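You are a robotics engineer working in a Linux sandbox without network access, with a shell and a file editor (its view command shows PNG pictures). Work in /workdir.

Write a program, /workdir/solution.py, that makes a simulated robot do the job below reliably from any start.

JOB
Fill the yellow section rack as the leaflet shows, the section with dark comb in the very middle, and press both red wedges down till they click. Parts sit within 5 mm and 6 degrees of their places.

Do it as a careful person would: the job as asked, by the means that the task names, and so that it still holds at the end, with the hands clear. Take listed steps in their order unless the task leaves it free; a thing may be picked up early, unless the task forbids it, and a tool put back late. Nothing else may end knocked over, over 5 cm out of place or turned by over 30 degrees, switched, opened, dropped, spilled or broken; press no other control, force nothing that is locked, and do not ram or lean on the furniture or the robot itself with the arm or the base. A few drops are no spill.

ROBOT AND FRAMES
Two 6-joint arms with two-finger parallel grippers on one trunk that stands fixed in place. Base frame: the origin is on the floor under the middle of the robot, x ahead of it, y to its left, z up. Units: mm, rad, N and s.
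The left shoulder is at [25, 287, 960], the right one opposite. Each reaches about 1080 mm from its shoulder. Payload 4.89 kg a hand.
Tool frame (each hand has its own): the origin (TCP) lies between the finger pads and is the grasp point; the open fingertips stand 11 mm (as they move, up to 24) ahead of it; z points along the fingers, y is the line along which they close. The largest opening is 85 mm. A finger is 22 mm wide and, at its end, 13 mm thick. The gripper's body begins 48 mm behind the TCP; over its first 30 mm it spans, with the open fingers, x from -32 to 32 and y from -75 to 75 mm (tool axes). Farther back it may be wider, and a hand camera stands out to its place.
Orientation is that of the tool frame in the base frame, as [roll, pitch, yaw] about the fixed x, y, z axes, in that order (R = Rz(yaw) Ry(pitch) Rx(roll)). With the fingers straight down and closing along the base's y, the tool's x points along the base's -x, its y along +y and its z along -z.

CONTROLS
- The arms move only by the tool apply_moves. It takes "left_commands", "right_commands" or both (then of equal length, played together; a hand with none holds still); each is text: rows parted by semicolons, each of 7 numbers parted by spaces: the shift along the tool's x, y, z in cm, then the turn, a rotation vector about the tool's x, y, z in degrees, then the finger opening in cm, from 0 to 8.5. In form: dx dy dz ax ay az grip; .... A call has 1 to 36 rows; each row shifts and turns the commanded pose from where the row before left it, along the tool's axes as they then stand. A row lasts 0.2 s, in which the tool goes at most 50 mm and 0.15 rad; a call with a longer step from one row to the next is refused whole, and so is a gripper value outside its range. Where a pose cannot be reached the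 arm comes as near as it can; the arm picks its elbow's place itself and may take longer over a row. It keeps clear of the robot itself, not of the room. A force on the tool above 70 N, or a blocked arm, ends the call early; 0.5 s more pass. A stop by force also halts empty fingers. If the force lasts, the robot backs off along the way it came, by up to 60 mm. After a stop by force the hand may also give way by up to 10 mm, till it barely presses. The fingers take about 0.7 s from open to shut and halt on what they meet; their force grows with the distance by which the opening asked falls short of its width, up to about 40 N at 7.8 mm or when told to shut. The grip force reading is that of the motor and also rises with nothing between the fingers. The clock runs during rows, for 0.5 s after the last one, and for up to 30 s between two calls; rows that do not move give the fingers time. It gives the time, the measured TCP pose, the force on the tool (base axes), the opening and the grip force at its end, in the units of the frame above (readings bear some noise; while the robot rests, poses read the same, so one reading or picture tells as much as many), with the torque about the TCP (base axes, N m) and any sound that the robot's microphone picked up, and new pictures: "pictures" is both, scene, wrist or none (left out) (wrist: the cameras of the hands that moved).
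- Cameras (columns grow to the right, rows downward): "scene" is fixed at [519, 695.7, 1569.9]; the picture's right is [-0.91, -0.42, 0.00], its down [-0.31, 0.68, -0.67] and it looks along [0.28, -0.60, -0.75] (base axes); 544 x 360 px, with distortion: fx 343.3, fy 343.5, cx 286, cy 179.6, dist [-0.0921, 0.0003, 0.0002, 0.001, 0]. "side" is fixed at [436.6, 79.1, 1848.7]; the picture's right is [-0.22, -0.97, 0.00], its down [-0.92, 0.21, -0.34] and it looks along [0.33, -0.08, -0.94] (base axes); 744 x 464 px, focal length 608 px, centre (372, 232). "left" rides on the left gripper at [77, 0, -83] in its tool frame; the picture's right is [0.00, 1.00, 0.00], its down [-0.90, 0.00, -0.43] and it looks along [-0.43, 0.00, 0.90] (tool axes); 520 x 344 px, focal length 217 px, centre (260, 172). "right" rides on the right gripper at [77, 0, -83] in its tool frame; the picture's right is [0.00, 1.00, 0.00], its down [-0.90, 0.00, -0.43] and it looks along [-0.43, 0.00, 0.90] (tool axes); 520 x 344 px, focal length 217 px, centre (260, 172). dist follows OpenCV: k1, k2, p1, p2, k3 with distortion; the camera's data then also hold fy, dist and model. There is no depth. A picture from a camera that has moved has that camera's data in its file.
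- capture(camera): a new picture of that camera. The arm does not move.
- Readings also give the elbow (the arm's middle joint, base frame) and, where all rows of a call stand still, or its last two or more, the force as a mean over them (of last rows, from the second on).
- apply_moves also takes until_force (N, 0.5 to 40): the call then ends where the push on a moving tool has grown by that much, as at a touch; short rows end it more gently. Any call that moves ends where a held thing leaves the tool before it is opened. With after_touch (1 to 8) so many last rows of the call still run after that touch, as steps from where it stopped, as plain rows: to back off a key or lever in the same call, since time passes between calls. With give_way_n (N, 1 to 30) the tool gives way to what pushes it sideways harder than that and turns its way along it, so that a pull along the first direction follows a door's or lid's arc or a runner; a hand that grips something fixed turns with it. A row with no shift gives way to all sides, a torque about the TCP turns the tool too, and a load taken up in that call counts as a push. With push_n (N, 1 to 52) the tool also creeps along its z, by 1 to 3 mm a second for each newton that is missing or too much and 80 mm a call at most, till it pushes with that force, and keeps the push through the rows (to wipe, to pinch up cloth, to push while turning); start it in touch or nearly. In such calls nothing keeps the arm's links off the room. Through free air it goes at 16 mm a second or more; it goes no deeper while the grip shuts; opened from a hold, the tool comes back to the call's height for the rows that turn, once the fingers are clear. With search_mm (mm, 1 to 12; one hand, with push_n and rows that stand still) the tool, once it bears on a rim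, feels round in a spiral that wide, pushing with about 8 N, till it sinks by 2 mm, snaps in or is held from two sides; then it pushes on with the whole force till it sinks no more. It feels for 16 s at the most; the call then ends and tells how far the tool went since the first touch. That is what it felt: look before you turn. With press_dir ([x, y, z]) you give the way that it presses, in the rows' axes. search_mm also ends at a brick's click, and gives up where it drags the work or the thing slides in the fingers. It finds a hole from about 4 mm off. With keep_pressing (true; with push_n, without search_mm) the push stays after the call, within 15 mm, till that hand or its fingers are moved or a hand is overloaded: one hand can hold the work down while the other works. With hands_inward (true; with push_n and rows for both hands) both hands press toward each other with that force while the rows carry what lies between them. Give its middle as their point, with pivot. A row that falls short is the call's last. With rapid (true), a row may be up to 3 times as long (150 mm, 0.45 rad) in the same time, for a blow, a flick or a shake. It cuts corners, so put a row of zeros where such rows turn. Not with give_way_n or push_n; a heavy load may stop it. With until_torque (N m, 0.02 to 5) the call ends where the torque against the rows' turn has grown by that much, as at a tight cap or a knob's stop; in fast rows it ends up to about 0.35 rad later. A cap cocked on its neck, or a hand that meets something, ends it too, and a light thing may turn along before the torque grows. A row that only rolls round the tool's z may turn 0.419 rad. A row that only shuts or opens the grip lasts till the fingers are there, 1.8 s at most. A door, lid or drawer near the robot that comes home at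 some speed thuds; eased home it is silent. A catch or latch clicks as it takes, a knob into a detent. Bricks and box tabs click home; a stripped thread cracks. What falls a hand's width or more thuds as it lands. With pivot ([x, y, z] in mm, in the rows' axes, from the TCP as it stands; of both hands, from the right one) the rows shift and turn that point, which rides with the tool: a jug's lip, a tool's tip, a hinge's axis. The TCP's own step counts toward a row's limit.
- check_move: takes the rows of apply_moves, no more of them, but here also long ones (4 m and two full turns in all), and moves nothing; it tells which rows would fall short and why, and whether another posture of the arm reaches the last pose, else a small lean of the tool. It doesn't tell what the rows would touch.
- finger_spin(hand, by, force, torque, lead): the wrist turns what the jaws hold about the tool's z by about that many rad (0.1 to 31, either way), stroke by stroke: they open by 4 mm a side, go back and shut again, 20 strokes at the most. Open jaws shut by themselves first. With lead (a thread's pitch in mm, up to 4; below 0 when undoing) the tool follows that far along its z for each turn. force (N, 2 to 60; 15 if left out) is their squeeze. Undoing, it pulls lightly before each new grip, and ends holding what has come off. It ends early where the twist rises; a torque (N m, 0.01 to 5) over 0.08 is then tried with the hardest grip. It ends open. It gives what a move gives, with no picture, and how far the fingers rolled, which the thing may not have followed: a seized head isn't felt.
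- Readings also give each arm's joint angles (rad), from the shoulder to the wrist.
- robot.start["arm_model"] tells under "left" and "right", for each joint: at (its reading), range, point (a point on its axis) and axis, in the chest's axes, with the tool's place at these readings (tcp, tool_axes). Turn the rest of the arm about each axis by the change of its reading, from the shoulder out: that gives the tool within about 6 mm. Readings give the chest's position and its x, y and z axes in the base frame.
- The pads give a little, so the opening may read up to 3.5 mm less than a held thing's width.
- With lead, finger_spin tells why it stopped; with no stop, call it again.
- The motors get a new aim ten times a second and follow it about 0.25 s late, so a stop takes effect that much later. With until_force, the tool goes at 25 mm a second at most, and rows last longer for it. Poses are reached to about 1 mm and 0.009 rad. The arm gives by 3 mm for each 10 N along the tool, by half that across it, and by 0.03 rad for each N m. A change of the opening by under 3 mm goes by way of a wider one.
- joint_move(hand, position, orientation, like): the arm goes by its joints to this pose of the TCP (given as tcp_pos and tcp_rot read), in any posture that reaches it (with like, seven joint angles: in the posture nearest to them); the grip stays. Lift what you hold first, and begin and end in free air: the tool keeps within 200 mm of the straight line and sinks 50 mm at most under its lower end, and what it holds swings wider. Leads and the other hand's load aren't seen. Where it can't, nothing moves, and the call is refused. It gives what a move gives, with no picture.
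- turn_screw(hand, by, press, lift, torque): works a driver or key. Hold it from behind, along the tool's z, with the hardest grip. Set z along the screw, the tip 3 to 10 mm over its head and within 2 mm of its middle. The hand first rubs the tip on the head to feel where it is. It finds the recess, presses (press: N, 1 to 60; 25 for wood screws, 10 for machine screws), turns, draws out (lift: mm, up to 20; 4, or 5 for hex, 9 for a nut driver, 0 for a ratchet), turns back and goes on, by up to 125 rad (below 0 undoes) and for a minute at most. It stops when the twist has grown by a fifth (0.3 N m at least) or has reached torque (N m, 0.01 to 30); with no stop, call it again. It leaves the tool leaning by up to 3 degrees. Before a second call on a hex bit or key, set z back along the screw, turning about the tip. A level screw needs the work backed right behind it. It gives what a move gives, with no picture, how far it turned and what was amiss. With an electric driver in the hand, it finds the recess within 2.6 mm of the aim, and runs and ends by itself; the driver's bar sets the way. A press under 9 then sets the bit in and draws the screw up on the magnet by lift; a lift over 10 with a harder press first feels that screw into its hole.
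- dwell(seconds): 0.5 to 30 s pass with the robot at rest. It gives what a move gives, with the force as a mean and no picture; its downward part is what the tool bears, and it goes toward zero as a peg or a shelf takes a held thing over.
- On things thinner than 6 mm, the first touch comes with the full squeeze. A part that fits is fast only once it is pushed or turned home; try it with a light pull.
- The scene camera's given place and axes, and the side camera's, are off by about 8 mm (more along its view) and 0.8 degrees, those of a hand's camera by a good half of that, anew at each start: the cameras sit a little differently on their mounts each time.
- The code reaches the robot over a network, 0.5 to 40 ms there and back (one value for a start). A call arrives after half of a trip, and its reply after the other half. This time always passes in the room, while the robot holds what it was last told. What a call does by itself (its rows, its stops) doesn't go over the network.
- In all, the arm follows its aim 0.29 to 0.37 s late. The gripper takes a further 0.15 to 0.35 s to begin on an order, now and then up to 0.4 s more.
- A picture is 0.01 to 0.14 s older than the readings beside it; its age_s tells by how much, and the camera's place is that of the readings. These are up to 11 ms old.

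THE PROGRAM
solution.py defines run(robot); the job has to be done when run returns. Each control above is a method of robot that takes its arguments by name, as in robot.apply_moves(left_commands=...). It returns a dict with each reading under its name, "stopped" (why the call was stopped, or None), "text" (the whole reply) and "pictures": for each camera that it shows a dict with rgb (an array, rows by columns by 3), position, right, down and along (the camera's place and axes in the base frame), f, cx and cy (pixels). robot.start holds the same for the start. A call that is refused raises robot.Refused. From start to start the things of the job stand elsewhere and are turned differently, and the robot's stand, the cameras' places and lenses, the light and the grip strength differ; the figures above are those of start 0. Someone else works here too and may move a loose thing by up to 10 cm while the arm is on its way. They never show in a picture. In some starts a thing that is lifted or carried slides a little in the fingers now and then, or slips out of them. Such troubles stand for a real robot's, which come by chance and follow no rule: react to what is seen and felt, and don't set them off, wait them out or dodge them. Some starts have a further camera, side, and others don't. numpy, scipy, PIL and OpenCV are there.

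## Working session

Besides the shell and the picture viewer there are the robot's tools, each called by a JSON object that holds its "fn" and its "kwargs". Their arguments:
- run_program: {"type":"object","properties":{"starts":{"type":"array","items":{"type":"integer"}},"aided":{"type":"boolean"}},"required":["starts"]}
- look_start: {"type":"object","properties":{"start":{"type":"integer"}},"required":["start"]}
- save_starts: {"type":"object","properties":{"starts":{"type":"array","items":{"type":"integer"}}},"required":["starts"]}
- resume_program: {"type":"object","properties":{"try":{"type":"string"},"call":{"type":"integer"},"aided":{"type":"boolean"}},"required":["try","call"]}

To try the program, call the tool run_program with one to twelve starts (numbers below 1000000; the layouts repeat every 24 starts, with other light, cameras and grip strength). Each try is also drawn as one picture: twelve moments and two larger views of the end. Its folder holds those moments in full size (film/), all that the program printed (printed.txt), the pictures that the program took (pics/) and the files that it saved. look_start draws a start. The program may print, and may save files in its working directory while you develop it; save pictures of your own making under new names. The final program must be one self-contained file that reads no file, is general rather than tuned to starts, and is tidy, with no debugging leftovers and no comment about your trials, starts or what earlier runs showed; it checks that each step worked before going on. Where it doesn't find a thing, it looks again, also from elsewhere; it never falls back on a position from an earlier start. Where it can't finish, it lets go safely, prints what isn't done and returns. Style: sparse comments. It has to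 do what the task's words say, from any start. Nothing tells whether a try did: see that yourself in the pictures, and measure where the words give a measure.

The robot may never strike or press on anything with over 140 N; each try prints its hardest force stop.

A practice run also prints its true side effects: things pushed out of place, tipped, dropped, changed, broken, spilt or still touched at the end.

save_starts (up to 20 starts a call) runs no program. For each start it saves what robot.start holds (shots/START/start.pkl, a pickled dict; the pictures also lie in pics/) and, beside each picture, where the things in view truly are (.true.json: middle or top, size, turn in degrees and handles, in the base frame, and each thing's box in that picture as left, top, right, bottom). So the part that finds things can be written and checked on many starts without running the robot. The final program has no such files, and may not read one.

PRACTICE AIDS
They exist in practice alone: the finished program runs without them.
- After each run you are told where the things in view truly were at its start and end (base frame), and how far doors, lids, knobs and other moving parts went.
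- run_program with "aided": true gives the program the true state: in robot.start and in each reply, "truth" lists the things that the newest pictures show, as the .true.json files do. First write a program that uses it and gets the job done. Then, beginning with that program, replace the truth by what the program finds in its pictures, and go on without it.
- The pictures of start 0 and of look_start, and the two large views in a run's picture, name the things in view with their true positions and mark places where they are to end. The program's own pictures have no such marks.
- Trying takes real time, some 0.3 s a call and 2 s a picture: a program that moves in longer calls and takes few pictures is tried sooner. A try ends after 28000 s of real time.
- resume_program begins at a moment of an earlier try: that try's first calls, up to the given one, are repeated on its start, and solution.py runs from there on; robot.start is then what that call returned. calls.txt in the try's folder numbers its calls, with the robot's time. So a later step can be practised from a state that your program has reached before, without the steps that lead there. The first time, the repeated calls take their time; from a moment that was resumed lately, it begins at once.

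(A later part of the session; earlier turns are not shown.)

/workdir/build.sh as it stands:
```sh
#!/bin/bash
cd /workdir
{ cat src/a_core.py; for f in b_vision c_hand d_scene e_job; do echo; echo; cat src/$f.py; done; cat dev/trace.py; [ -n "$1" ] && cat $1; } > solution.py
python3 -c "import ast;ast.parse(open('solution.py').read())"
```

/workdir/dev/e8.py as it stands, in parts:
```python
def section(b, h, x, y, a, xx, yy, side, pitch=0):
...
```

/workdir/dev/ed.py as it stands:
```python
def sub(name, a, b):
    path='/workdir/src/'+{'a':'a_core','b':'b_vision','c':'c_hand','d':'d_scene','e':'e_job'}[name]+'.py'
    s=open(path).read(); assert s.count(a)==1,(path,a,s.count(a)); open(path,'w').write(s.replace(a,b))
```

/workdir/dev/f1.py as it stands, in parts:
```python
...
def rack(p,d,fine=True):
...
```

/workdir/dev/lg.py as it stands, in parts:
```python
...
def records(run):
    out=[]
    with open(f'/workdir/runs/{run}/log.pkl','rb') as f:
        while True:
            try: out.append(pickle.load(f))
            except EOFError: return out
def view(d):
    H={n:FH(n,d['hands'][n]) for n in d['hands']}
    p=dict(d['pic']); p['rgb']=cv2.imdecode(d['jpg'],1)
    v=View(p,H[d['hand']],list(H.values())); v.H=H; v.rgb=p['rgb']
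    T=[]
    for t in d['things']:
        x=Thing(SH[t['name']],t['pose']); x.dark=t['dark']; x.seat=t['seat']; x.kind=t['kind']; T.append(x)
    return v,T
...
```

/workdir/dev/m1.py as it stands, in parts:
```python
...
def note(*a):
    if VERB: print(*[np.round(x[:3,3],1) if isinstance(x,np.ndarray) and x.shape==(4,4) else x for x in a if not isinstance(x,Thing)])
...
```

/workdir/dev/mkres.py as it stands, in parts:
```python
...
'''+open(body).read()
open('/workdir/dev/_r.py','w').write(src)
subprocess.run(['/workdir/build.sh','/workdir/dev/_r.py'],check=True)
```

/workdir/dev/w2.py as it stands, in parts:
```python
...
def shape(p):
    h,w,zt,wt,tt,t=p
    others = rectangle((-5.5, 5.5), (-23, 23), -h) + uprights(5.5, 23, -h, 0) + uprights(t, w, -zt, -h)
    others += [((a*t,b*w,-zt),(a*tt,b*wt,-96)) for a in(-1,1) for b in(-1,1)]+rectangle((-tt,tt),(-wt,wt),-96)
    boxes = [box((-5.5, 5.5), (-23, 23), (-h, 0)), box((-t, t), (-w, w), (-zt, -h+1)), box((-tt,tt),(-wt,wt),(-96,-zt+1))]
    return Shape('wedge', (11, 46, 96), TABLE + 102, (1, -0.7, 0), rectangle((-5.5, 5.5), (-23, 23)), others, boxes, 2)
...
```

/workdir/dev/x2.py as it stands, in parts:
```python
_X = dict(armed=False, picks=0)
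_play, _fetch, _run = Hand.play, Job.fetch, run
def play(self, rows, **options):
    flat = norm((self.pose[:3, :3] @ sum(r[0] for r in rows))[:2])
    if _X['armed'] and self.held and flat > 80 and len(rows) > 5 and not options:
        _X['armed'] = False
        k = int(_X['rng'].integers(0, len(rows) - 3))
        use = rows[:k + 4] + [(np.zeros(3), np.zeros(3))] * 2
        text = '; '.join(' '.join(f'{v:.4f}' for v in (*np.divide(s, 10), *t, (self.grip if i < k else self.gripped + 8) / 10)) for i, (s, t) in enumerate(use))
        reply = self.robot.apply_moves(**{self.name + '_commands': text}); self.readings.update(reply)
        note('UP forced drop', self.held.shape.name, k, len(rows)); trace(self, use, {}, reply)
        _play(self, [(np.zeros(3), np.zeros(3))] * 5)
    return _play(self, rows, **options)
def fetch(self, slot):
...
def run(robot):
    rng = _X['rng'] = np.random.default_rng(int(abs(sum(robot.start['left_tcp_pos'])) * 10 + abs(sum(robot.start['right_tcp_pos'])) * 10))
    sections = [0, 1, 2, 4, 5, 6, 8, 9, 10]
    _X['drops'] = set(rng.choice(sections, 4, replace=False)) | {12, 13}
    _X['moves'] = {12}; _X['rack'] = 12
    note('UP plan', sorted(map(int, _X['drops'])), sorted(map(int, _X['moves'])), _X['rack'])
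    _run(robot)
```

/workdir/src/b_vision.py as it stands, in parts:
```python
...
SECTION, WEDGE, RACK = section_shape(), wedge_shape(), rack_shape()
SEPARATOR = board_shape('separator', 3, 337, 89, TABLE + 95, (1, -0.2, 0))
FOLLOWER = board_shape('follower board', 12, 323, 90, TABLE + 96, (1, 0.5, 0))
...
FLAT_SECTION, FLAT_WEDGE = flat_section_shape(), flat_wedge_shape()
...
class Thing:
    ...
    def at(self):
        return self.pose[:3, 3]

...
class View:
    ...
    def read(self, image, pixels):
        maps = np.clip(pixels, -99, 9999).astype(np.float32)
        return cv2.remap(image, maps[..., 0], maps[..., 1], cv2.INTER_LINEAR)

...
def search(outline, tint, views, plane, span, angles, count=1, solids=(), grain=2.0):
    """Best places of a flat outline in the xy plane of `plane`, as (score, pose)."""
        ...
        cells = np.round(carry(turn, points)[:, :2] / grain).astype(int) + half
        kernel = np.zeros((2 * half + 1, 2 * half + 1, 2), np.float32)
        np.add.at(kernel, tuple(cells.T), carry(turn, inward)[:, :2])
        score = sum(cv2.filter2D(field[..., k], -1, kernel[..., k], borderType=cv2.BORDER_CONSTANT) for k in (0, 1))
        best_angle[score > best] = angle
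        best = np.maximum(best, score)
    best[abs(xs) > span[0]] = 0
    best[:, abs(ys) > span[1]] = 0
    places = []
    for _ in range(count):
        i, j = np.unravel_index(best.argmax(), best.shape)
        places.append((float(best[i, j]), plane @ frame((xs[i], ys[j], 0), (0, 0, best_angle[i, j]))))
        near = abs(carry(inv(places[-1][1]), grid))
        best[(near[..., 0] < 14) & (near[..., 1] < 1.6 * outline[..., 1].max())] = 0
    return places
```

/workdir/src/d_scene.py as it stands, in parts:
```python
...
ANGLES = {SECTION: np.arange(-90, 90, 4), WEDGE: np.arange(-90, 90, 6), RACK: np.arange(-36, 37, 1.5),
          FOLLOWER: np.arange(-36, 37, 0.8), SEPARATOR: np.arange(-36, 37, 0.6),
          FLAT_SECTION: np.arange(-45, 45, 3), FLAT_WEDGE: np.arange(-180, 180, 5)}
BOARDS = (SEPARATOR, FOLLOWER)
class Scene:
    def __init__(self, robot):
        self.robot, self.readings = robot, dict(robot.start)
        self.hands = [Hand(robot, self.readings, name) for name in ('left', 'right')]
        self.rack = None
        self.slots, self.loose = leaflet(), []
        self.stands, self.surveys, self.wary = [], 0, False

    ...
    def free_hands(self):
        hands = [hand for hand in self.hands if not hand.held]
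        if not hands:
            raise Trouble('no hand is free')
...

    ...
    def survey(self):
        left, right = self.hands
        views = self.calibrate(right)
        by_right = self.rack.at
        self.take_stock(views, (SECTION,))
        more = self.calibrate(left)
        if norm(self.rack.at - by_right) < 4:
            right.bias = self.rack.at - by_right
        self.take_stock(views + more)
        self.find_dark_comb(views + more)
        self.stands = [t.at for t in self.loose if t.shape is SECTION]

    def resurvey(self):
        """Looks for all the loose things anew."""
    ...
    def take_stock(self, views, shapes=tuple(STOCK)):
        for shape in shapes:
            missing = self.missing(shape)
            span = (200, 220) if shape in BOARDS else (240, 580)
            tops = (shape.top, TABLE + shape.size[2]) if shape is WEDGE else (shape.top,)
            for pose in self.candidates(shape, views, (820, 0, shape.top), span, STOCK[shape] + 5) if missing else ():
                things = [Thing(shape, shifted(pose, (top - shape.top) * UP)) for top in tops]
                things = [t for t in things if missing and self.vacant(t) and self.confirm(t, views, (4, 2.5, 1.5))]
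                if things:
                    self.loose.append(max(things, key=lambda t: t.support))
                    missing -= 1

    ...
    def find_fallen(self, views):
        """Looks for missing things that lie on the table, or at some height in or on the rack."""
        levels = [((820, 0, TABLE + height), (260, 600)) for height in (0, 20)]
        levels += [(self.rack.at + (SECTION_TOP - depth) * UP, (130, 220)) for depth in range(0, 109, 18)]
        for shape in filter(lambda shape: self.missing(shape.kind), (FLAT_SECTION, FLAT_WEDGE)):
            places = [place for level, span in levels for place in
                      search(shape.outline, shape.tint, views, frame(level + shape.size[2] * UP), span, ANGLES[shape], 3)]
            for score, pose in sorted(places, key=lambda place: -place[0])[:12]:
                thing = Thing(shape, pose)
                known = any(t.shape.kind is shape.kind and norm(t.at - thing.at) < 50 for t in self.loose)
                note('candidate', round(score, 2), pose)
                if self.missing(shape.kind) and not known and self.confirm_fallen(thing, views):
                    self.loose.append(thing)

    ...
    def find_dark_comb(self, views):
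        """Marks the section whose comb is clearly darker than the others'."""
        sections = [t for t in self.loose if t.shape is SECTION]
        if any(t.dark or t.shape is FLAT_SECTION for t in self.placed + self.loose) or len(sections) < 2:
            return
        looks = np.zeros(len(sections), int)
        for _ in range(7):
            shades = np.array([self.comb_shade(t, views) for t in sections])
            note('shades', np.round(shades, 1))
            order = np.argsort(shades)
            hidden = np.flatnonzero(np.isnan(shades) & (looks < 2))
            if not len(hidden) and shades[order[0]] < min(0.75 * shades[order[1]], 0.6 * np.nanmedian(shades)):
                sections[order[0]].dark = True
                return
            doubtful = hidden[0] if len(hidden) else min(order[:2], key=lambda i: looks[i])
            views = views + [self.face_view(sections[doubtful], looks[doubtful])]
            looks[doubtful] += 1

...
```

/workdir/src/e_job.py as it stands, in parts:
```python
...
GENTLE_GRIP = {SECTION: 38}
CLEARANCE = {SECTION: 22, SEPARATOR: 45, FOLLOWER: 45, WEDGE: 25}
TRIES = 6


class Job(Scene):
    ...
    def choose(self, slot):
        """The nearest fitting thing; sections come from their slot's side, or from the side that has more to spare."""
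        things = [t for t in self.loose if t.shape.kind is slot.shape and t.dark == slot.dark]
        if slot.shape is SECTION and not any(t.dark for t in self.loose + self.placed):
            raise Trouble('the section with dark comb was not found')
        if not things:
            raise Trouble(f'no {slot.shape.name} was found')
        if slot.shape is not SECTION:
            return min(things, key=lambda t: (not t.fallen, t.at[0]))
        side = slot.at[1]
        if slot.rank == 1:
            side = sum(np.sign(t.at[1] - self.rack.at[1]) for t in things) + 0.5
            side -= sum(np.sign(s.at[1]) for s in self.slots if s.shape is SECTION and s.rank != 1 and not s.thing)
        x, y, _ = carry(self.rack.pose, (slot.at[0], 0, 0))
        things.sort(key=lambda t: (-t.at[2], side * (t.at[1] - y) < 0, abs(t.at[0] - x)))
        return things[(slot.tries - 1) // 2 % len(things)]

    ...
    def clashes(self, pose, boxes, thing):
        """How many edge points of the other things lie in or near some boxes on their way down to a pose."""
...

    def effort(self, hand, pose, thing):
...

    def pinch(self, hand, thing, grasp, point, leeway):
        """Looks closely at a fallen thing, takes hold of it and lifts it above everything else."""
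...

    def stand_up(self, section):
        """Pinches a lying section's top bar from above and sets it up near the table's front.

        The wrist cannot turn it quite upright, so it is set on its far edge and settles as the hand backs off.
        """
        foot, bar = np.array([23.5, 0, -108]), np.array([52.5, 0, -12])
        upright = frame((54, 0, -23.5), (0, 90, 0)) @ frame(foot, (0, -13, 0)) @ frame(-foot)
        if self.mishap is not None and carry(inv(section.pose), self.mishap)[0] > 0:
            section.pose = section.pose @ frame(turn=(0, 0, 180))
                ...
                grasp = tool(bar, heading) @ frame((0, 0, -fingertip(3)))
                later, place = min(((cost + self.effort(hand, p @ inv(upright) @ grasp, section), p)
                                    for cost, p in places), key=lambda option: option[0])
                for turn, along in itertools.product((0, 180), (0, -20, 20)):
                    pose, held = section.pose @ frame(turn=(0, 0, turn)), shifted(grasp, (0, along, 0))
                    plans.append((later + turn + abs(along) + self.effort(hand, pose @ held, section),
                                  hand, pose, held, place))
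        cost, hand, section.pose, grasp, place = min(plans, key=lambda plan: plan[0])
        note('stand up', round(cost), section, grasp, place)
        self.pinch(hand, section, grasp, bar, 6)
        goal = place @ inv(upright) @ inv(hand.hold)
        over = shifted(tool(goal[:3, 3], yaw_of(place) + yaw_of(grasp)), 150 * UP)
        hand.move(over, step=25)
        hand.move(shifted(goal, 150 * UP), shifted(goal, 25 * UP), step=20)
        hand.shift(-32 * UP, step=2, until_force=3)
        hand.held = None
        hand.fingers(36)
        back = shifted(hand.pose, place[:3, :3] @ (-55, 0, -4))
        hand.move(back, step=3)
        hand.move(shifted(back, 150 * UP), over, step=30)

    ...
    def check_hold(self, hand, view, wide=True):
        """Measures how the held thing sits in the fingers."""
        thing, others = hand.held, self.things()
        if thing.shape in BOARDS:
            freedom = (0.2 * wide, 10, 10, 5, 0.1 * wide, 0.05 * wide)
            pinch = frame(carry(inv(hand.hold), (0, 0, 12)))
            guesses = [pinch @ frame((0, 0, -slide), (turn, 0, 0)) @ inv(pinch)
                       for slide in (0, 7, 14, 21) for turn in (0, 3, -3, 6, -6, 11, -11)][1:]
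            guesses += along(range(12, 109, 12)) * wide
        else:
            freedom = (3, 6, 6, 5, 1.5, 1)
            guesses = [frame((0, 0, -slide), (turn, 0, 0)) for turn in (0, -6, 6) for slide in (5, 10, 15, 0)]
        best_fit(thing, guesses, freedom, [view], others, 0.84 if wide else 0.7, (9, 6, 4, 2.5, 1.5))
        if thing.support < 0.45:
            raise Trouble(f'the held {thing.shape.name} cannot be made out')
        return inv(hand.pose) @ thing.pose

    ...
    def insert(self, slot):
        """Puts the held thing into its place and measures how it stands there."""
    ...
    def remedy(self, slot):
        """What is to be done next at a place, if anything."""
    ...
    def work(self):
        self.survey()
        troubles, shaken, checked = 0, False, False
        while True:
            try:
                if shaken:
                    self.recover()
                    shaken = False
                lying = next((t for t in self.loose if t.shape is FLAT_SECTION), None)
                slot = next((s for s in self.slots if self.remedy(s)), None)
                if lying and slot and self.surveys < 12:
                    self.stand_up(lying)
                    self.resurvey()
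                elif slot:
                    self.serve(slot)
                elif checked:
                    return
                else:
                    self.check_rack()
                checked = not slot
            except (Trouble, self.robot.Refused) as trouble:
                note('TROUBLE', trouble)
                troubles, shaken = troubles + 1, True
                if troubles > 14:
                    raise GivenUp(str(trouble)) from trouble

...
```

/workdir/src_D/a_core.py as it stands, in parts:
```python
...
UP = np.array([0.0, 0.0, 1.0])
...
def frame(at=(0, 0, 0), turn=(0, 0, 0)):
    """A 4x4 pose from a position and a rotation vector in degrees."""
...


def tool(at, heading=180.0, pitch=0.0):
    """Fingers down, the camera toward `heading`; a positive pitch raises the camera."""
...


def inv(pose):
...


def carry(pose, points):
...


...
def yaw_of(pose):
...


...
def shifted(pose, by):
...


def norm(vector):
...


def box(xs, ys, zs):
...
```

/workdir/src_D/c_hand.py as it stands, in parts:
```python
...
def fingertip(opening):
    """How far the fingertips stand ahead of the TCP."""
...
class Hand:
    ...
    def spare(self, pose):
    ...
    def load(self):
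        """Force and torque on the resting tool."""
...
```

View /workdir/v/a.png

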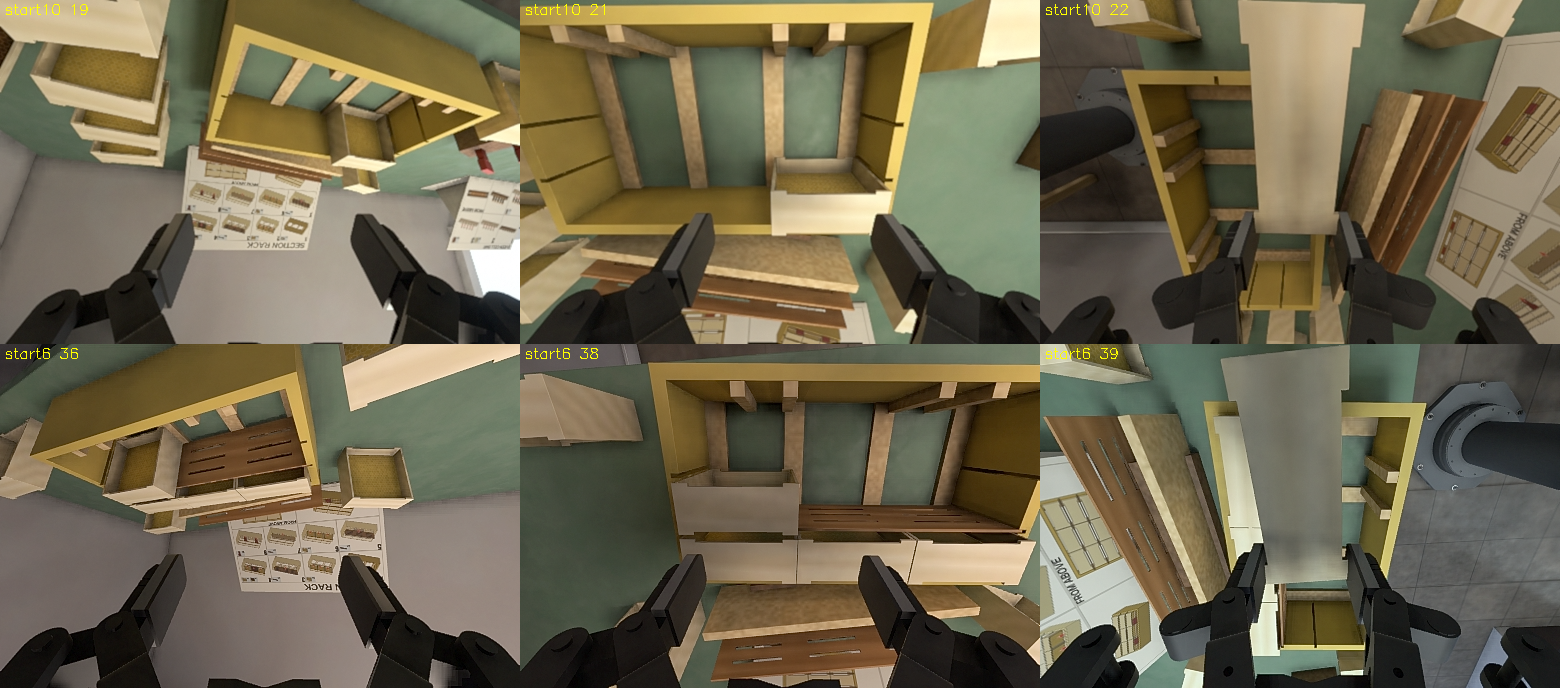

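```bash
cd /workdir; sed -n 1,112p src/b_vision.py; grep -n -A22 "^def best_fit" src/b_vision.py; grep -n -A4 "^def along" src/*.py; diff src_D/e_job.py src/e_job.py | head -60; cat dev/lg.py | head -50
```

```text
# ---------------------------------------------------------------- shapes
# Each shape has its origin in the middle of its top, x across it and y along it.

class Shape:
    """The outline runs counter-clockwise round the top; `tint` is a colour mix in which that stands out."""

    def __init__(self, name, size, top, tint, outline, others, boxes, spacing):
        self.name, self.size, self.top = name, np.array(size, float), top
        self.tint = np.array(tint, np.float32) / norm(tint)
        self.grip_width, self.kind = size[0], self
        self.outline, self.boxes = np.array(outline, float), boxes
        self.points, self.tangents = self.sample(outline + others, spacing)
        self.on_outline = np.arange(len(self.points)) < len(self.sample(outline, spacing)[0])

    @staticmethod
    def sample(edges, spacing):
        points, tangents = [], []
        for a, b in np.array(edges, float):
            length = norm(b - a)
            count = max(1, int(length / spacing))
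            points += [a + (b - a) * (1 + (length - 2) * (i + 0.5) / count) / length for i in range(count)]
            tangents += [(b - a) / length] * count
        return np.array(points), np.array(tangents)


def uprights(x, y, low, high):
    return [((a * x, b * y, low), (a * x, b * y, high)) for a in (-1, 1) for b in (-1, 1)]


def section_shape():
    half = [(23.5, -54), (23.5, -40), (20.7, -40), (20.7, 40), (23.5, 40), (23.5, 54)]
    outline = ring([(x, y, 0) for x, y in half] + [(-x, -y, 0) for x, y in half])
    others = uprights(23.5, 54, -108, 0) + [((-23.5, y, -108), (23.5, y, -108)) for y in (-54, 54)]
    boxes = [box((-20.7, 20.7), (-54, 54), (-3, 0)), box((-2, 2), (-54, 54), (-108, 0)),
             box((-23.5, 23.5), (51, 54), (-108, 0)), box((-23.5, 23.5), (-54, -51), (-108, 0))]
    return Shape('section', (47, 108, 108), TABLE + 108, (1, 0.5, 0.5), outline, others, boxes, 3)


def flat_section_shape():
    """A section that lies on its face, with its notched bars across x."""
    outline = []
    for side, way in ((54, 1), (51, -1)):
        half = [(side, y, z) for y, z in ((-side, 0), (-40, 0), (-40, -2.8), (40, -2.8), (40, 0), (side, 0))]
        outline += ring((half + [(-x, -y, z) for x, y, z in half])[::way])
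    others = uprights(54, 54, -47, 0) + [((-54, y, -47), (54, y, -47)) for y in (-54, 54)]
    boxes = [box((-54, 54), (-54, 54), (-44, -2.8))] + [box((-54, 54), (s * 51, s * 54), (-47, 0)) for s in (-1, 1)]
    return Shape('fallen section', (108, 108, 47), TABLE + 47, (1, 0.7, 0.7), outline, others, boxes, 3)


def board_shape(name, thick, long, high, top, tint):
    x, y = thick / 2, long / 2
    others = uprights(x, y, -high, 0) + rectangle((-x, x), (-y, y), -high)
    return Shape(name, (thick, long, high), top, tint, rectangle((-x, x), (-y, y)), others,
                 [box((-x, x), (-y, y), (-high, 0))], 4)


def wedge_shape():
    others = rectangle((-5.5, 5.5), (-23, 23), -24.5) + uprights(5.5, 23, -24.5, 0) + uprights(5.3, 14.8, -74, -24.5)
    others += [((a * 5.3, b * 14.8, -74), (a * 2.3, b * 11.3, -96)) for a in (-1, 1) for b in (-1, 1)]
    others += rectangle((-2.3, 2.3), (-11.3, 11.3), -96)
    boxes = [box((-5.5, 5.5), (-23, 23), (-24.5, 0)), box((-5.3, 5.3), (-14.8, 14.8), (-74, -23)),
             box((-2.3, 2.3), (-11.3, 11.3), (-96, -73))]
    return Shape('wedge', (11, 46, 96), TABLE + 102, (1, -0.7, 0), rectangle((-5.5, 5.5), (-23, 23)), others, boxes, 2)


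def flat_wedge_shape():
    """A wedge that lies on its face, with its head toward x."""
    half = [(-48, -11.3, -3.2), (-26, -14.8, 0), (23.5, -14.8, 0), (23.5, -23, 0), (48, -23, 0)]
    outline = ring(half + [(x, -y, z) for x, y, z in half[::-1]])
    others = [((*a[:2], -11 - a[2]), (*b[:2], -11 - b[2])) for a, b in outline]
    boxes = [box((23.5, 48), (-23, 23), (-11, 0)), box((-26, 24), (-14.8, 14.8), (-11, 0)),
             box((-48, -25), (-11.3, 11.3), (-7.8, -3.2))]
    return Shape('fallen wedge', (96, 46, 11), TABLE + 11, WEDGE.tint, outline, others, boxes, 2)


def rack_shape():
    outline = rectangle((-101.5, 101.5), (-175.5, 175.5)) + rectangle((89.5, -89.5), (-163.5, 163.5))
    boxes = [box((s * 89.5, s * 101.5), (-175.5, 175.5), (-98, 0)) for s in (-1, 1)]
    boxes += [box((-101.5, 101.5), (s * 163.5, s * 175.5), (-98, 0)) for s in (-1, 1)]
    others = []
    for y in (-106.5, -63.5, 63.5, 106.5):
        others += rectangle((-89.5, -78), (y - 6, y + 6))[:3]
        boxes.append(box((-90, -78), (y - 6, y + 6), (-98, 0)))
    return Shape('rack', (203, 351, 98), TABLE + 98, (0.6, 0.5, -1), outline, others, boxes, 4)


SECTION, WEDGE, RACK = section_shape(), wedge_shape(), rack_shape()
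SEPARATOR = board_shape('separator', 3, 337, 89, TABLE + 95, (1, -0.2, 0))
FOLLOWER = board_shape('follower board', 12, 323, 90, TABLE + 96, (1, 0.5, 0))
BLOCK = board_shape('wedge block', 50, 60, 50, TABLE + 50, (1, 0, 0))
FLAT_SECTION, FLAT_WEDGE = flat_section_shape(), flat_wedge_shape()
FLAT_SECTION.kind, FLAT_WEDGE.kind = SECTION, WEDGE
SECTION.grip_width, FLAT_SECTION.grip_width, WEDGE.grip_width, FLAT_WEDGE.grip_width = 43, 3, 46, 46

# How far a fit may move a thing: along and about its own x, y, z, in mm and degrees.
STANDING = (30, 30, 0, 0, 0, 10)
LEANING = (30, 30, 0, 0, 2, 10)
FALLEN = (30, 30, 8, 6, 6, 10)


class Thing:
    def __init__(self, shape, pose):
        self.shape, self.pose, self.home = shape, pose, pose
        self.support, self.seen = 0.0, 0
        self.dark = False
        self.seat = None

    @property
    def at(self):
        return self.pose[:3, 3]

    @property
249:def best_fit(thing, guesses, freedom, views, others, enough, radii=(5, 3.5, 2.5, 1.5), favour=0.08):
250-    """Fits a thing from where it is thought to be and, unless that is good enough, from guesses around."""
251-    start, results = thing.pose, []
252-    for guess in [np.eye(4)] + guesses:
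253-        thing.pose = start @ guess
254-        fit({thing: freedom}, views, others, radii)
255-        results.append((thing.support + favour * (not results), thing.support, thing.seen, thing.pose))
256-        if thing.support > enough:
257-            break
258-    _, thing.support, thing.seen, thing.pose = max(results, key=lambda result: result[0])
259-    note('  fits', [round(r[1], 2) for r in results], thing.seen, inv(start) @ thing.pose)
260-
261-
262-def search(outline, tint, views, plane, span, angles, count=1, solids=(), grain=2.0):
263-    """Best places of a flat outline in the xy plane of `plane`, as (score, pose)."""
264-    margin = np.linalg.norm(outline, axis=2).max() + 4
265-    xs, ys = (np.arange(-s - margin, s + margin, grain) for s in span)
266-    grid = carry(plane, np.stack(np.meshgrid(xs, ys, 0, indexing='ij'), -1)[:, :, 0])
267-    field, cover = np.zeros(grid.shape[:2] + (2,), np.float32), np.zeros(grid.shape[:2], np.float32)
268-    for view in views:
269-        pixels, local = view.project(grid)
270-        shown = view.read(view.clear, pixels) * (local[..., 2] < 520)
271-        if solids:
src/b_vision.py:245:def along(distances):
src/b_vision.py-246-    return [frame((0, sign * distance, 0)) for distance in distances for sign in (1, -1)]
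src/b_vision.py-247-
src/b_vision.py-248-
src/b_vision.py-249-def best_fit(thing, guesses, freedom, views, others, enough, radii=(5, 3.5, 2.5, 1.5), favour=0.08):
60c60,61
<         things.sort(key=lambda t: (side * (t.at[1] - self.rack.at[1]) < 0, t.at[0]))
---
>         x, y, _ = carry(self.rack.pose, (slot.at[0], 0, 0))
>         things.sort(key=lambda t: (-t.at[2], side * (t.at[1] - y) < 0, abs(t.at[0] - x)))
264c265
<         """Carries the held thing to a pose, passing high over whatever lies on the way."""
---
>         """Carries the held thing to a pose, high over whatever lies on the way; a section enters along its row."""
266d266
<         line = (target - hand.pose)[:3, 3] * (1, 1, 0)
268c268
<         if norm(line) > 30:
---
>         if norm((target - hand.pose)[:2, 3]) > 30:
271,272c271,278
<             way = [hand.raised(shifted(hand.pose, line * 15 / norm(line)), self.rise_to_clear(hand, CLEARANCE[shape])),
<                    hand.raised(target, high - pose[2, 3])]
---
>             way = [hand.raised(target, high - pose[2, 3])]
>             aside = carry(inv(pose), (hand.pose @ hand.hold)[:3, 3])[1]
>             corner = hand.raised(shifted(target, aside * pose[:3, 1]), high - pose[2, 3])
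>             if shape is SECTION and abs(aside) > 100 and hand.wrist(corner)[1][1] > OUTERMOST_WRIST:
>                 way.insert(0, corner)
>             line = (way[0] - hand.pose)[:3, 3] * (1, 1, 0)
>             start = shifted(hand.pose, line * 15 / max(norm(line), 30))
>             way.insert(0, hand.raised(start, self.rise_to_clear(hand, CLEARANCE[shape])))
283c289
<             guesses += [frame((0, k * y, 0)) for y in range(12, 61, 12) for k in (1, -1)] * wide
---
>             guesses += along(range(12, 109, 12)) * wide
333a340,342
>             if thing.seen > 150 and thing.support < 0.42:
>                 slot.thing = None
>                 raise Trouble(f'the {slot.name} did not stay in its place')
548a558,561
>         self.wary = True
>         found, self.wary = self.find_on_top(), False
>         if found:
>             return
554c567
<         if not any(hand.held for hand in self.hands):
---
>         for _ in range(0 if any(hand.held for hand in self.hands) else 3):
555a569,570
>             if not any(map(self.missing, STOCK)):
>                 break
import sys,glob,pickle,time
for f in ('a_core','b_vision','c_hand'): exec(open(f'/workdir/src/{f}.py').read())
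SH={s.name:s for s in list(globals().values()) if isinstance(s,Shape)}
class FH:
    def __init__(s,n,d): s.name=n; s.__dict__.update(d)
def records(run):
    out=[]
    with open(f'/workdir/runs/{run}/log.pkl','rb') as f:
        while True:
            try: out.append(pickle.load(f))
            except EOFError: return out
def view(d):
    H={n:FH(n,d['hands'][n]) for n in d['hands']}
    p=dict(d['pic']); p['rgb']=cv2.imdecode(d['jpg'],1)
    v=View(p,H[d['hand']],list(H.values())); v.H=H; v.rgb=p['rgb']
    T=[]
    for t in d['things']:
        x=Thing(SH[t['name']],t['pose']); x.dark=t['dark']; x.seat=t['seat']; x.kind=t['kind']; T.append(x)
    return v,T
def render(v,things,crop=None,z=2,only=None,pts=None):
    a=cv2.resize(np.ascontiguousarray(v.rgb[...,::-1]),None,fx=z,fy=z,interpolation=cv2.INTER_CUBIC)
    so=[t.solid() for t in things]
    L=[]
    for t in (things if only is None else only):
        P=carry(t.pose,t.shape.points); L.append(P[v.shows(P,so)])
    if pts is not None: L.append(np.array(pts))
    for P in L:
        for u in v.project(P)[0] if len(P) else (): cv2.circle(a,tuple(np.round(((u+.5)*z-.5)*8).astype(int)),7,(255,255,0),-1,cv2.LINE_AA,3)
    if crop: a=a[int(crop[1]*z):int(crop[3]*z),int(crop[0]*z):int(crop[2]*z)]
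    return a
def grid(ims,cols,out='/workdir/v/a.png'):
    h=max(i.shape[0] for i in ims); w=max(i.shape[1] for i in ims)
    ims=[np.pad(i,((0,h-i.shape[0]),(0,w-i.shape[1]),(0,0))) for i in ims]
    while len(ims)%cols: ims.append(ims[0]*0)
    cv2.imwrite(out,np.vstack([np.hstack(ims[i:i+cols]) for i in range(0,len(ims),cols)]))
```

```bash
cd /workdir; cp -r src src_E; cat dev/ed.py; cat > /tmp/e1.py <<'EOF'
import sys; sys.path.insert(0,'/workdir/dev')
from ed import sub
s=open('/workdir/src/e_job.py').read()
a=s.index("    def stand_up(self, section):"); b=s.index("        note('stand up'")
sub('e', s[a:b], '''    def standing_plans(self, section):
        """Ways to pinch a lying section's top bar and to set it up near the table's front, with their costs.

        The wrist cannot turn it quite upright, so it is set on its far edge and settles as the hand backs off.
        """
        foot = np.array([23.5, 0, -108])
        upright = frame((54, 0, -23.5), (0, 90, 0)) @ frame(foot, (0, -13, 0)) @ frame(-foot)
        if self.mishap is not None and carry(inv(section.pose), self.mishap)[0] > 0:
            section.pose = section.pose @ frame(turn=(0, 0, 180))
        places = [frame((x, y, SECTION.top), (0, 0, yaw))
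                  for x in (665, 700, 735) for y in range(-440, 601, 20) for yaw in (0, -20, 20)]
        places = [p for p in places if not self.clashes(p, [box((-50, 50), (-78, 78), (-108, 0))], section)]
        for hand, heading, along in itertools.product(self.free_hands(), (90, 270), (0, -20, 20)):
            grasp, options = tool(TOP_BAR + (0, along, 0), heading) @ frame((0, 0, -fingertip(3))), []
            for place in places:
                goal = place @ inv(upright) @ grasp
                over = shifted(tool(goal[:3, 3], yaw_of(place) + heading), 150 * UP)
                if min(hand.spare(goal), hand.spare(over)) > 15 and (cost := self.effort(hand, goal, section)) < 30:
                    options.append((cost + abs(yaw_of(place)) + norm(place[:3, 3] - section.at) / 10, place, over))
            for turn in (0, 180) * bool(options):
                later, place, over = min(options, key=lambda option: option[0])
                pose = section.pose @ frame(turn=(0, 0, turn))
                cost = later + turn + abs(along) + self.effort(hand, pose @ grasp, section)
                if hand.spare(pose @ grasp) > 0:
                    yield cost, section, pose, hand, grasp, place, place @ inv(upright), over

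    def stand_up(self, plan):
        cost, section, section.pose, hand, grasp, place, leaning, over = plan
''')
sub('e','''        self.pinch(hand, section, grasp, bar, 6)
        goal = place @ inv(upright) @ inv(hand.hold)
        over = shifted(tool(goal[:3, 3], yaw_of(place) + yaw_of(grasp)), 150 * UP)
''','''        self.pinch(hand, section, grasp, TOP_BAR, 6)
        goal = leaning @ inv(hand.hold)
''')
sub('e','''TRIES = 6
''','''TOP_BAR = np.array([52.5, 0, -12])
TRIES = 6
''')
sub('e','''                lying = next((t for t in self.loose if t.shape is FLAT_SECTION), None)
                slot = next((s for s in self.slots if self.remedy(s)), None)
                if lying and slot and self.surveys < 12:
                    self.stand_up(lying)
                    self.resurvey()
''','''                slot = next((s for s in self.slots if self.remedy(s)), None)
                plans = [plan for t in self.loose if t.shape is FLAT_SECTION for plan in self.standing_plans(t)]
                if plans and slot and self.surveys < 15:
                    self.stand_up(min(plans, key=lambda plan: plan[0]))
                    self.resurvey()
''')
sub('e','''        things = [t for t in self.loose if t.shape.kind is slot.shape and t.dark == slot.dark]
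        if slot.shape is SECTION and not any(t.dark for t in self.loose + self.placed):''','''        things = [t for t in self.loose if t.shape.kind is slot.shape and t.dark == slot.dark]
        things = [t for t in things if t.shape is not FLAT_SECTION]
        if slot.shape is SECTION and not any(t.dark or t.shape is FLAT_SECTION for t in self.loose + self.placed):''')
sub('e','''        x, y, _ = carry(self.rack.pose, (slot.at[0], 0, 0))
        things.sort(key=lambda t: (-t.at[2], side * (t.at[1] - y) < 0, abs(t.at[0] - x)))''','''        things.sort(key=lambda t: (-round(t.at[2]), side * (t.at[1] - self.rack.at[1]) < 0, t.at[0]))''')
sub('e','''        """Carries the held thing to a pose, high over whatever lies on the way; a section enters along its row."""''','''        """Carries the held thing to a pose, high over whatever lies on the way.

        A section from farther back first comes level with its row, so that it cannot fall toward the table's edge.
        """''')
sub('e','''            aside = carry(inv(pose), (hand.pose @ hand.hold)[:3, 3])[1]''','''            behind, aside, _ = carry(inv(pose), (hand.pose @ hand.hold)[:3, 3])''')
sub('e','''if shape is SECTION and abs(aside) > 100 and''','''if shape is SECTION and behind > 20 and abs(aside) > 100 and''')
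sub('e','''CLEARANCE = {SECTION: 22, SEPARATOR: 45, FOLLOWER: 45, WEDGE: 25}''','''CLEARANCE = {SECTION: 22, SEPARATOR: 45, FOLLOWER: 45, WEDGE: 25, FLAT_SECTION: 80, FLAT_WEDGE: 60}''')
sub('e','''            guesses = [frame((0, 0, -slide), (turn, 0, 0)) for turn in (0, -6, 6) for slide in (5, 10, 15, 0)]
''','''            guesses = [frame((0, 0, -slide), (turn, 0, 0)) for turn in (0, -6, 6) for slide in (5, 10, 15, 0)]
            guesses += along((14, 28, 42)) * (thing.shape is SECTION)
''')
sub('d','''        self.stands = [t.at for t in self.loose if t.shape is SECTION]
''','')
sub('d','''        self.stands, self.surveys, self.wary = [], 0, False''','''        self.surveys, self.wary = 0, False''')
sub('d','''            span = (200, 220) if shape in BOARDS else (240, 580)''','''            span = (200, 220) if shape in BOARDS else (240, 640)''')
sub('d','''(260, 600)) for height''','''(260, 660)) for height''')
sub('d','''        if any(t.dark or t.shape is FLAT_SECTION for t in self.placed + self.loose) or len(sections) < 2:''','''        if any(t.dark for t in self.placed + self.loose) or len(sections) < 2:''')
sub('d','''            places = [place for level, span in levels for place in
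                      search(shape.outline, shape.tint, views, frame(level + shape.size[2] * UP), span, ANGLES[shape], 3)]
''','''            places = []
            for level, span in levels:
                plane = frame(level + shape.size[2] * UP)
                places += search(shape.outline, shape.tint, views, plane, span, ANGLES[shape], 3)
''')
sub('d','''            for score, pose in sorted(places''','''            for _, pose in sorted(places''')
sub('d','''                note('candidate', round(score, 2), pose)
''','')
EOF
python3 /tmp/e1.py; sed -n 112,125p src/b_vision.py; cat dev/f4.py
```

```text
def sub(name, a, b):
    path='/workdir/src/'+{'a':'a_core','b':'b_vision','c':'c_hand','d':'d_scene','e':'e_job'}[name]+'.py'
    s=open(path).read(); assert s.count(a)==1,(path,a,s.count(a)); open(path,'w').write(s.replace(a,b))
    @property
    def fallen(self):
        return self.shape.kind is not self.shape

    def solid(self):
        return self.pose, self.shape.boxes


# ---------------------------------------------------------------- vision

class View:
    """A picture of a hand's camera, with the grippers masked out."""

    def __init__(self, picture, hand, hands):
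from m1 import *
import m1
m1.VERB=True
run=sys.argv[1]; R=records(run); a=int(sys.argv[2])
s,V=scene(R,range(a,a+10)); T=view(R[a+9+int(sys.argv[3]) if len(sys.argv)>3 else a+10])[1]
s.loose=[t for t in T if t.kind=='loose']; t0=time.time()
print({k.name:s.missing(k) for k in STOCK})
s.find_fallen(V); print(time.time()-t0)
for t in s.loose:
    if t.fallen: print(t.shape.name,t.at.round(),turn_of(t.pose).round(),t.support)
grid([render(v,s.things(),z=1,only=[t for t in s.loose if t.fallen]) for v in (V[2],V[5],V[7])],3)
```

```bash
cd /workdir/dev; sed -n 1,30p m1.py; cat > p5.py <<'EOF'
"""p5.py: standing plans for every logged state in which a section lies"""
from m1 import *
exec(open('/workdir/src/e_job.py').read())
import pickle
class Rb:
    start=pickle.load(open(sorted(glob.glob('/workdir/shots/*/start.pkl'))[0],'rb'))
for f in sorted(glob.glob('/workdir/runs/02[345]_*/log.pkl')):
    run=f.split('/')[-2]; last=None
    for k,d in enumerate(records(run)):
        L=[t for t in d['things'] if t['name']=='fallen section' and t['kind']=='loose']
        key=tuple(int(t['pose'][0,3]/30) for t in L)
        if not L or key==last: continue
        last=key
        v,T=view(d); j=Job(Rb); j.rack=T[0]; j.loose=[t for t in T[1:] if t.kind]
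        for h in j.hands: h.base=d['hands'][h.name]['base']
        t0=time.time(); P=[p for t in j.loose if t.shape is FLAT_SECTION for p in j.standing_plans(t)]
        if not P: print(run,k,'none',[t['pose'][:2,3].round() for t in L]); continue
        c,s,pose,h,g,pl,_,_=min(P,key=lambda p:p[0])
        print(run,k,round(c),s.at.round(),h.name,pl[:2,3],round(yaw_of(pl)),round(yaw_of(g)),g[1,3].round(),round(time.time()-t0,1),[t.at[:2].round().tolist() for t in j.loose if t.shape is SECTION and t.at[0]<800])
EOF
python3 p5.py
```

```text
"""replays measure() on logged pictures: m1.py RUN 'first picture numbers' n"""
from lg import *
exec(open('/workdir/src/d_scene.py').read())
VERB=False
import lg
def note(*a):
    if VERB: print(*[np.round(x[:3,3],1) if isinstance(x,np.ndarray) and x.shape==(4,4) else x for x in a if not isinstance(x,Thing)])
lg.note=note
def scene(R,ks):
    V=[view(R[k-1])[0] for k in ks]; T=view(R[ks[-1]-1])[1]
    s=Scene.__new__(Scene); s.hands=[]; s.rack=T[0]; s.slots=leaflet(); s.loose=[t for t in T if t.kind=='loose']
    for sl,t in zip(s.slots,[t for t in T if t.kind=='placed']): sl.thing=t; sl.clicked=True
    s.confirm(s.rack,V)
    return s,V
if __name__=='__main__':
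    R=records(sys.argv[1]); VERB=True
    for ks in eval(sys.argv[2]):
        s,V=scene(R,ks); print(ks)
        sl=[x for x in s.slots if x.thing][-1]
        s.measure(sl,V); print(s.fault(sl))
023_start102 62 27 [976. 186. 787.] left [735. 280.] 0 90 0.0 10.2 [[797.0, 3.0], [789.0, -105.0], [738.0, -103.0], [747.0, 6.0], [753.0, 115.0]]
024_start7 49 7 [ 772. -412.  788.] right [ 735. -400.] 0 90 0.0 12.2 [[792.0, 131.0], [788.0, 20.0], [787.0, -88.0]]
025_start3 33 32 [909. 323. 788.] left [735. 580.] 0 90 0.0 4.5 [[659.0, 282.0], [661.0, -241.0], [764.0, -279.0], [665.0, -388.0], [785.0, 119.0]]
025_start3 45 8 [790. 292. 788.] left [735. 300.] 0 90 0.0 11.2 [[661.0, -241.0], [665.0, -388.0], [764.0, -279.0], [785.0, 119.0]]
025_start3 47 228 [1008.  264.  787.] left [735. 280.] 0 90 20.0 5.8 [[661.0, -241.0], [665.0, -388.0], [764.0, -279.0], [785.0, 119.0]]
025_start3 69 9 [807. 320. 787.] left [735. 320.] 0 90 0.0 5.7 [[661.0, -241.0], [764.0, -279.0], [665.0, -388.0], [784.0, 119.0]]
025_start4 30 32 [910. 283. 789.] left [735. 540.] 0 90 0.0 5.5 [[745.0, -248.0], [671.0, -253.0], [754.0, 314.0], [660.0, 287.0], [727.0, -382.0]]
025_start8 34 28 [707. 286. 787.] left [700. 560.] 0 90 0.0 5.6 [[675.0, -270.0], [745.0, -250.0], [620.0, 327.0], [783.0, 129.0]]
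025_start8 80 33 [ 833. -282.  788.] right [ 665. -420.] 0 90 0.0 4.8 [[675.0, -270.0], [619.0, 326.0], [780.0, 132.0], [785.0, 23.0], [792.0, -87.0], [737.0, -90.0]]
025_start9 31 44 [891. 305. 788.] left [700. 440.] 0 90 20.0 8.1 [[740.0, -256.0], [736.0, 271.0], [659.0, -297.0], [642.0, 304.0], [780.0, -435.0]]
```

```bash
cd /workdir; python3 - <<'EOF'
s=open('dev/x2.py').read()
s=s.replace("        _play(self, [(np.zeros(3), np.zeros(3))] * 5)\n","        return _play(self, [(np.zeros(3), np.zeros(3))] * 5)\n")
s=s.replace("rng.choice(sections, 4, replace=False)","rng.choice(sections, 2, replace=False)")
s=s.replace("_X['moves'] = {12}; _X['rack'] = 12","_X['moves'] = set(); _X['rack'] = -1")
open('dev/x2.py','w').write(s)
EOF
./build.sh dev/x2.py
```

```text
(no output)
```

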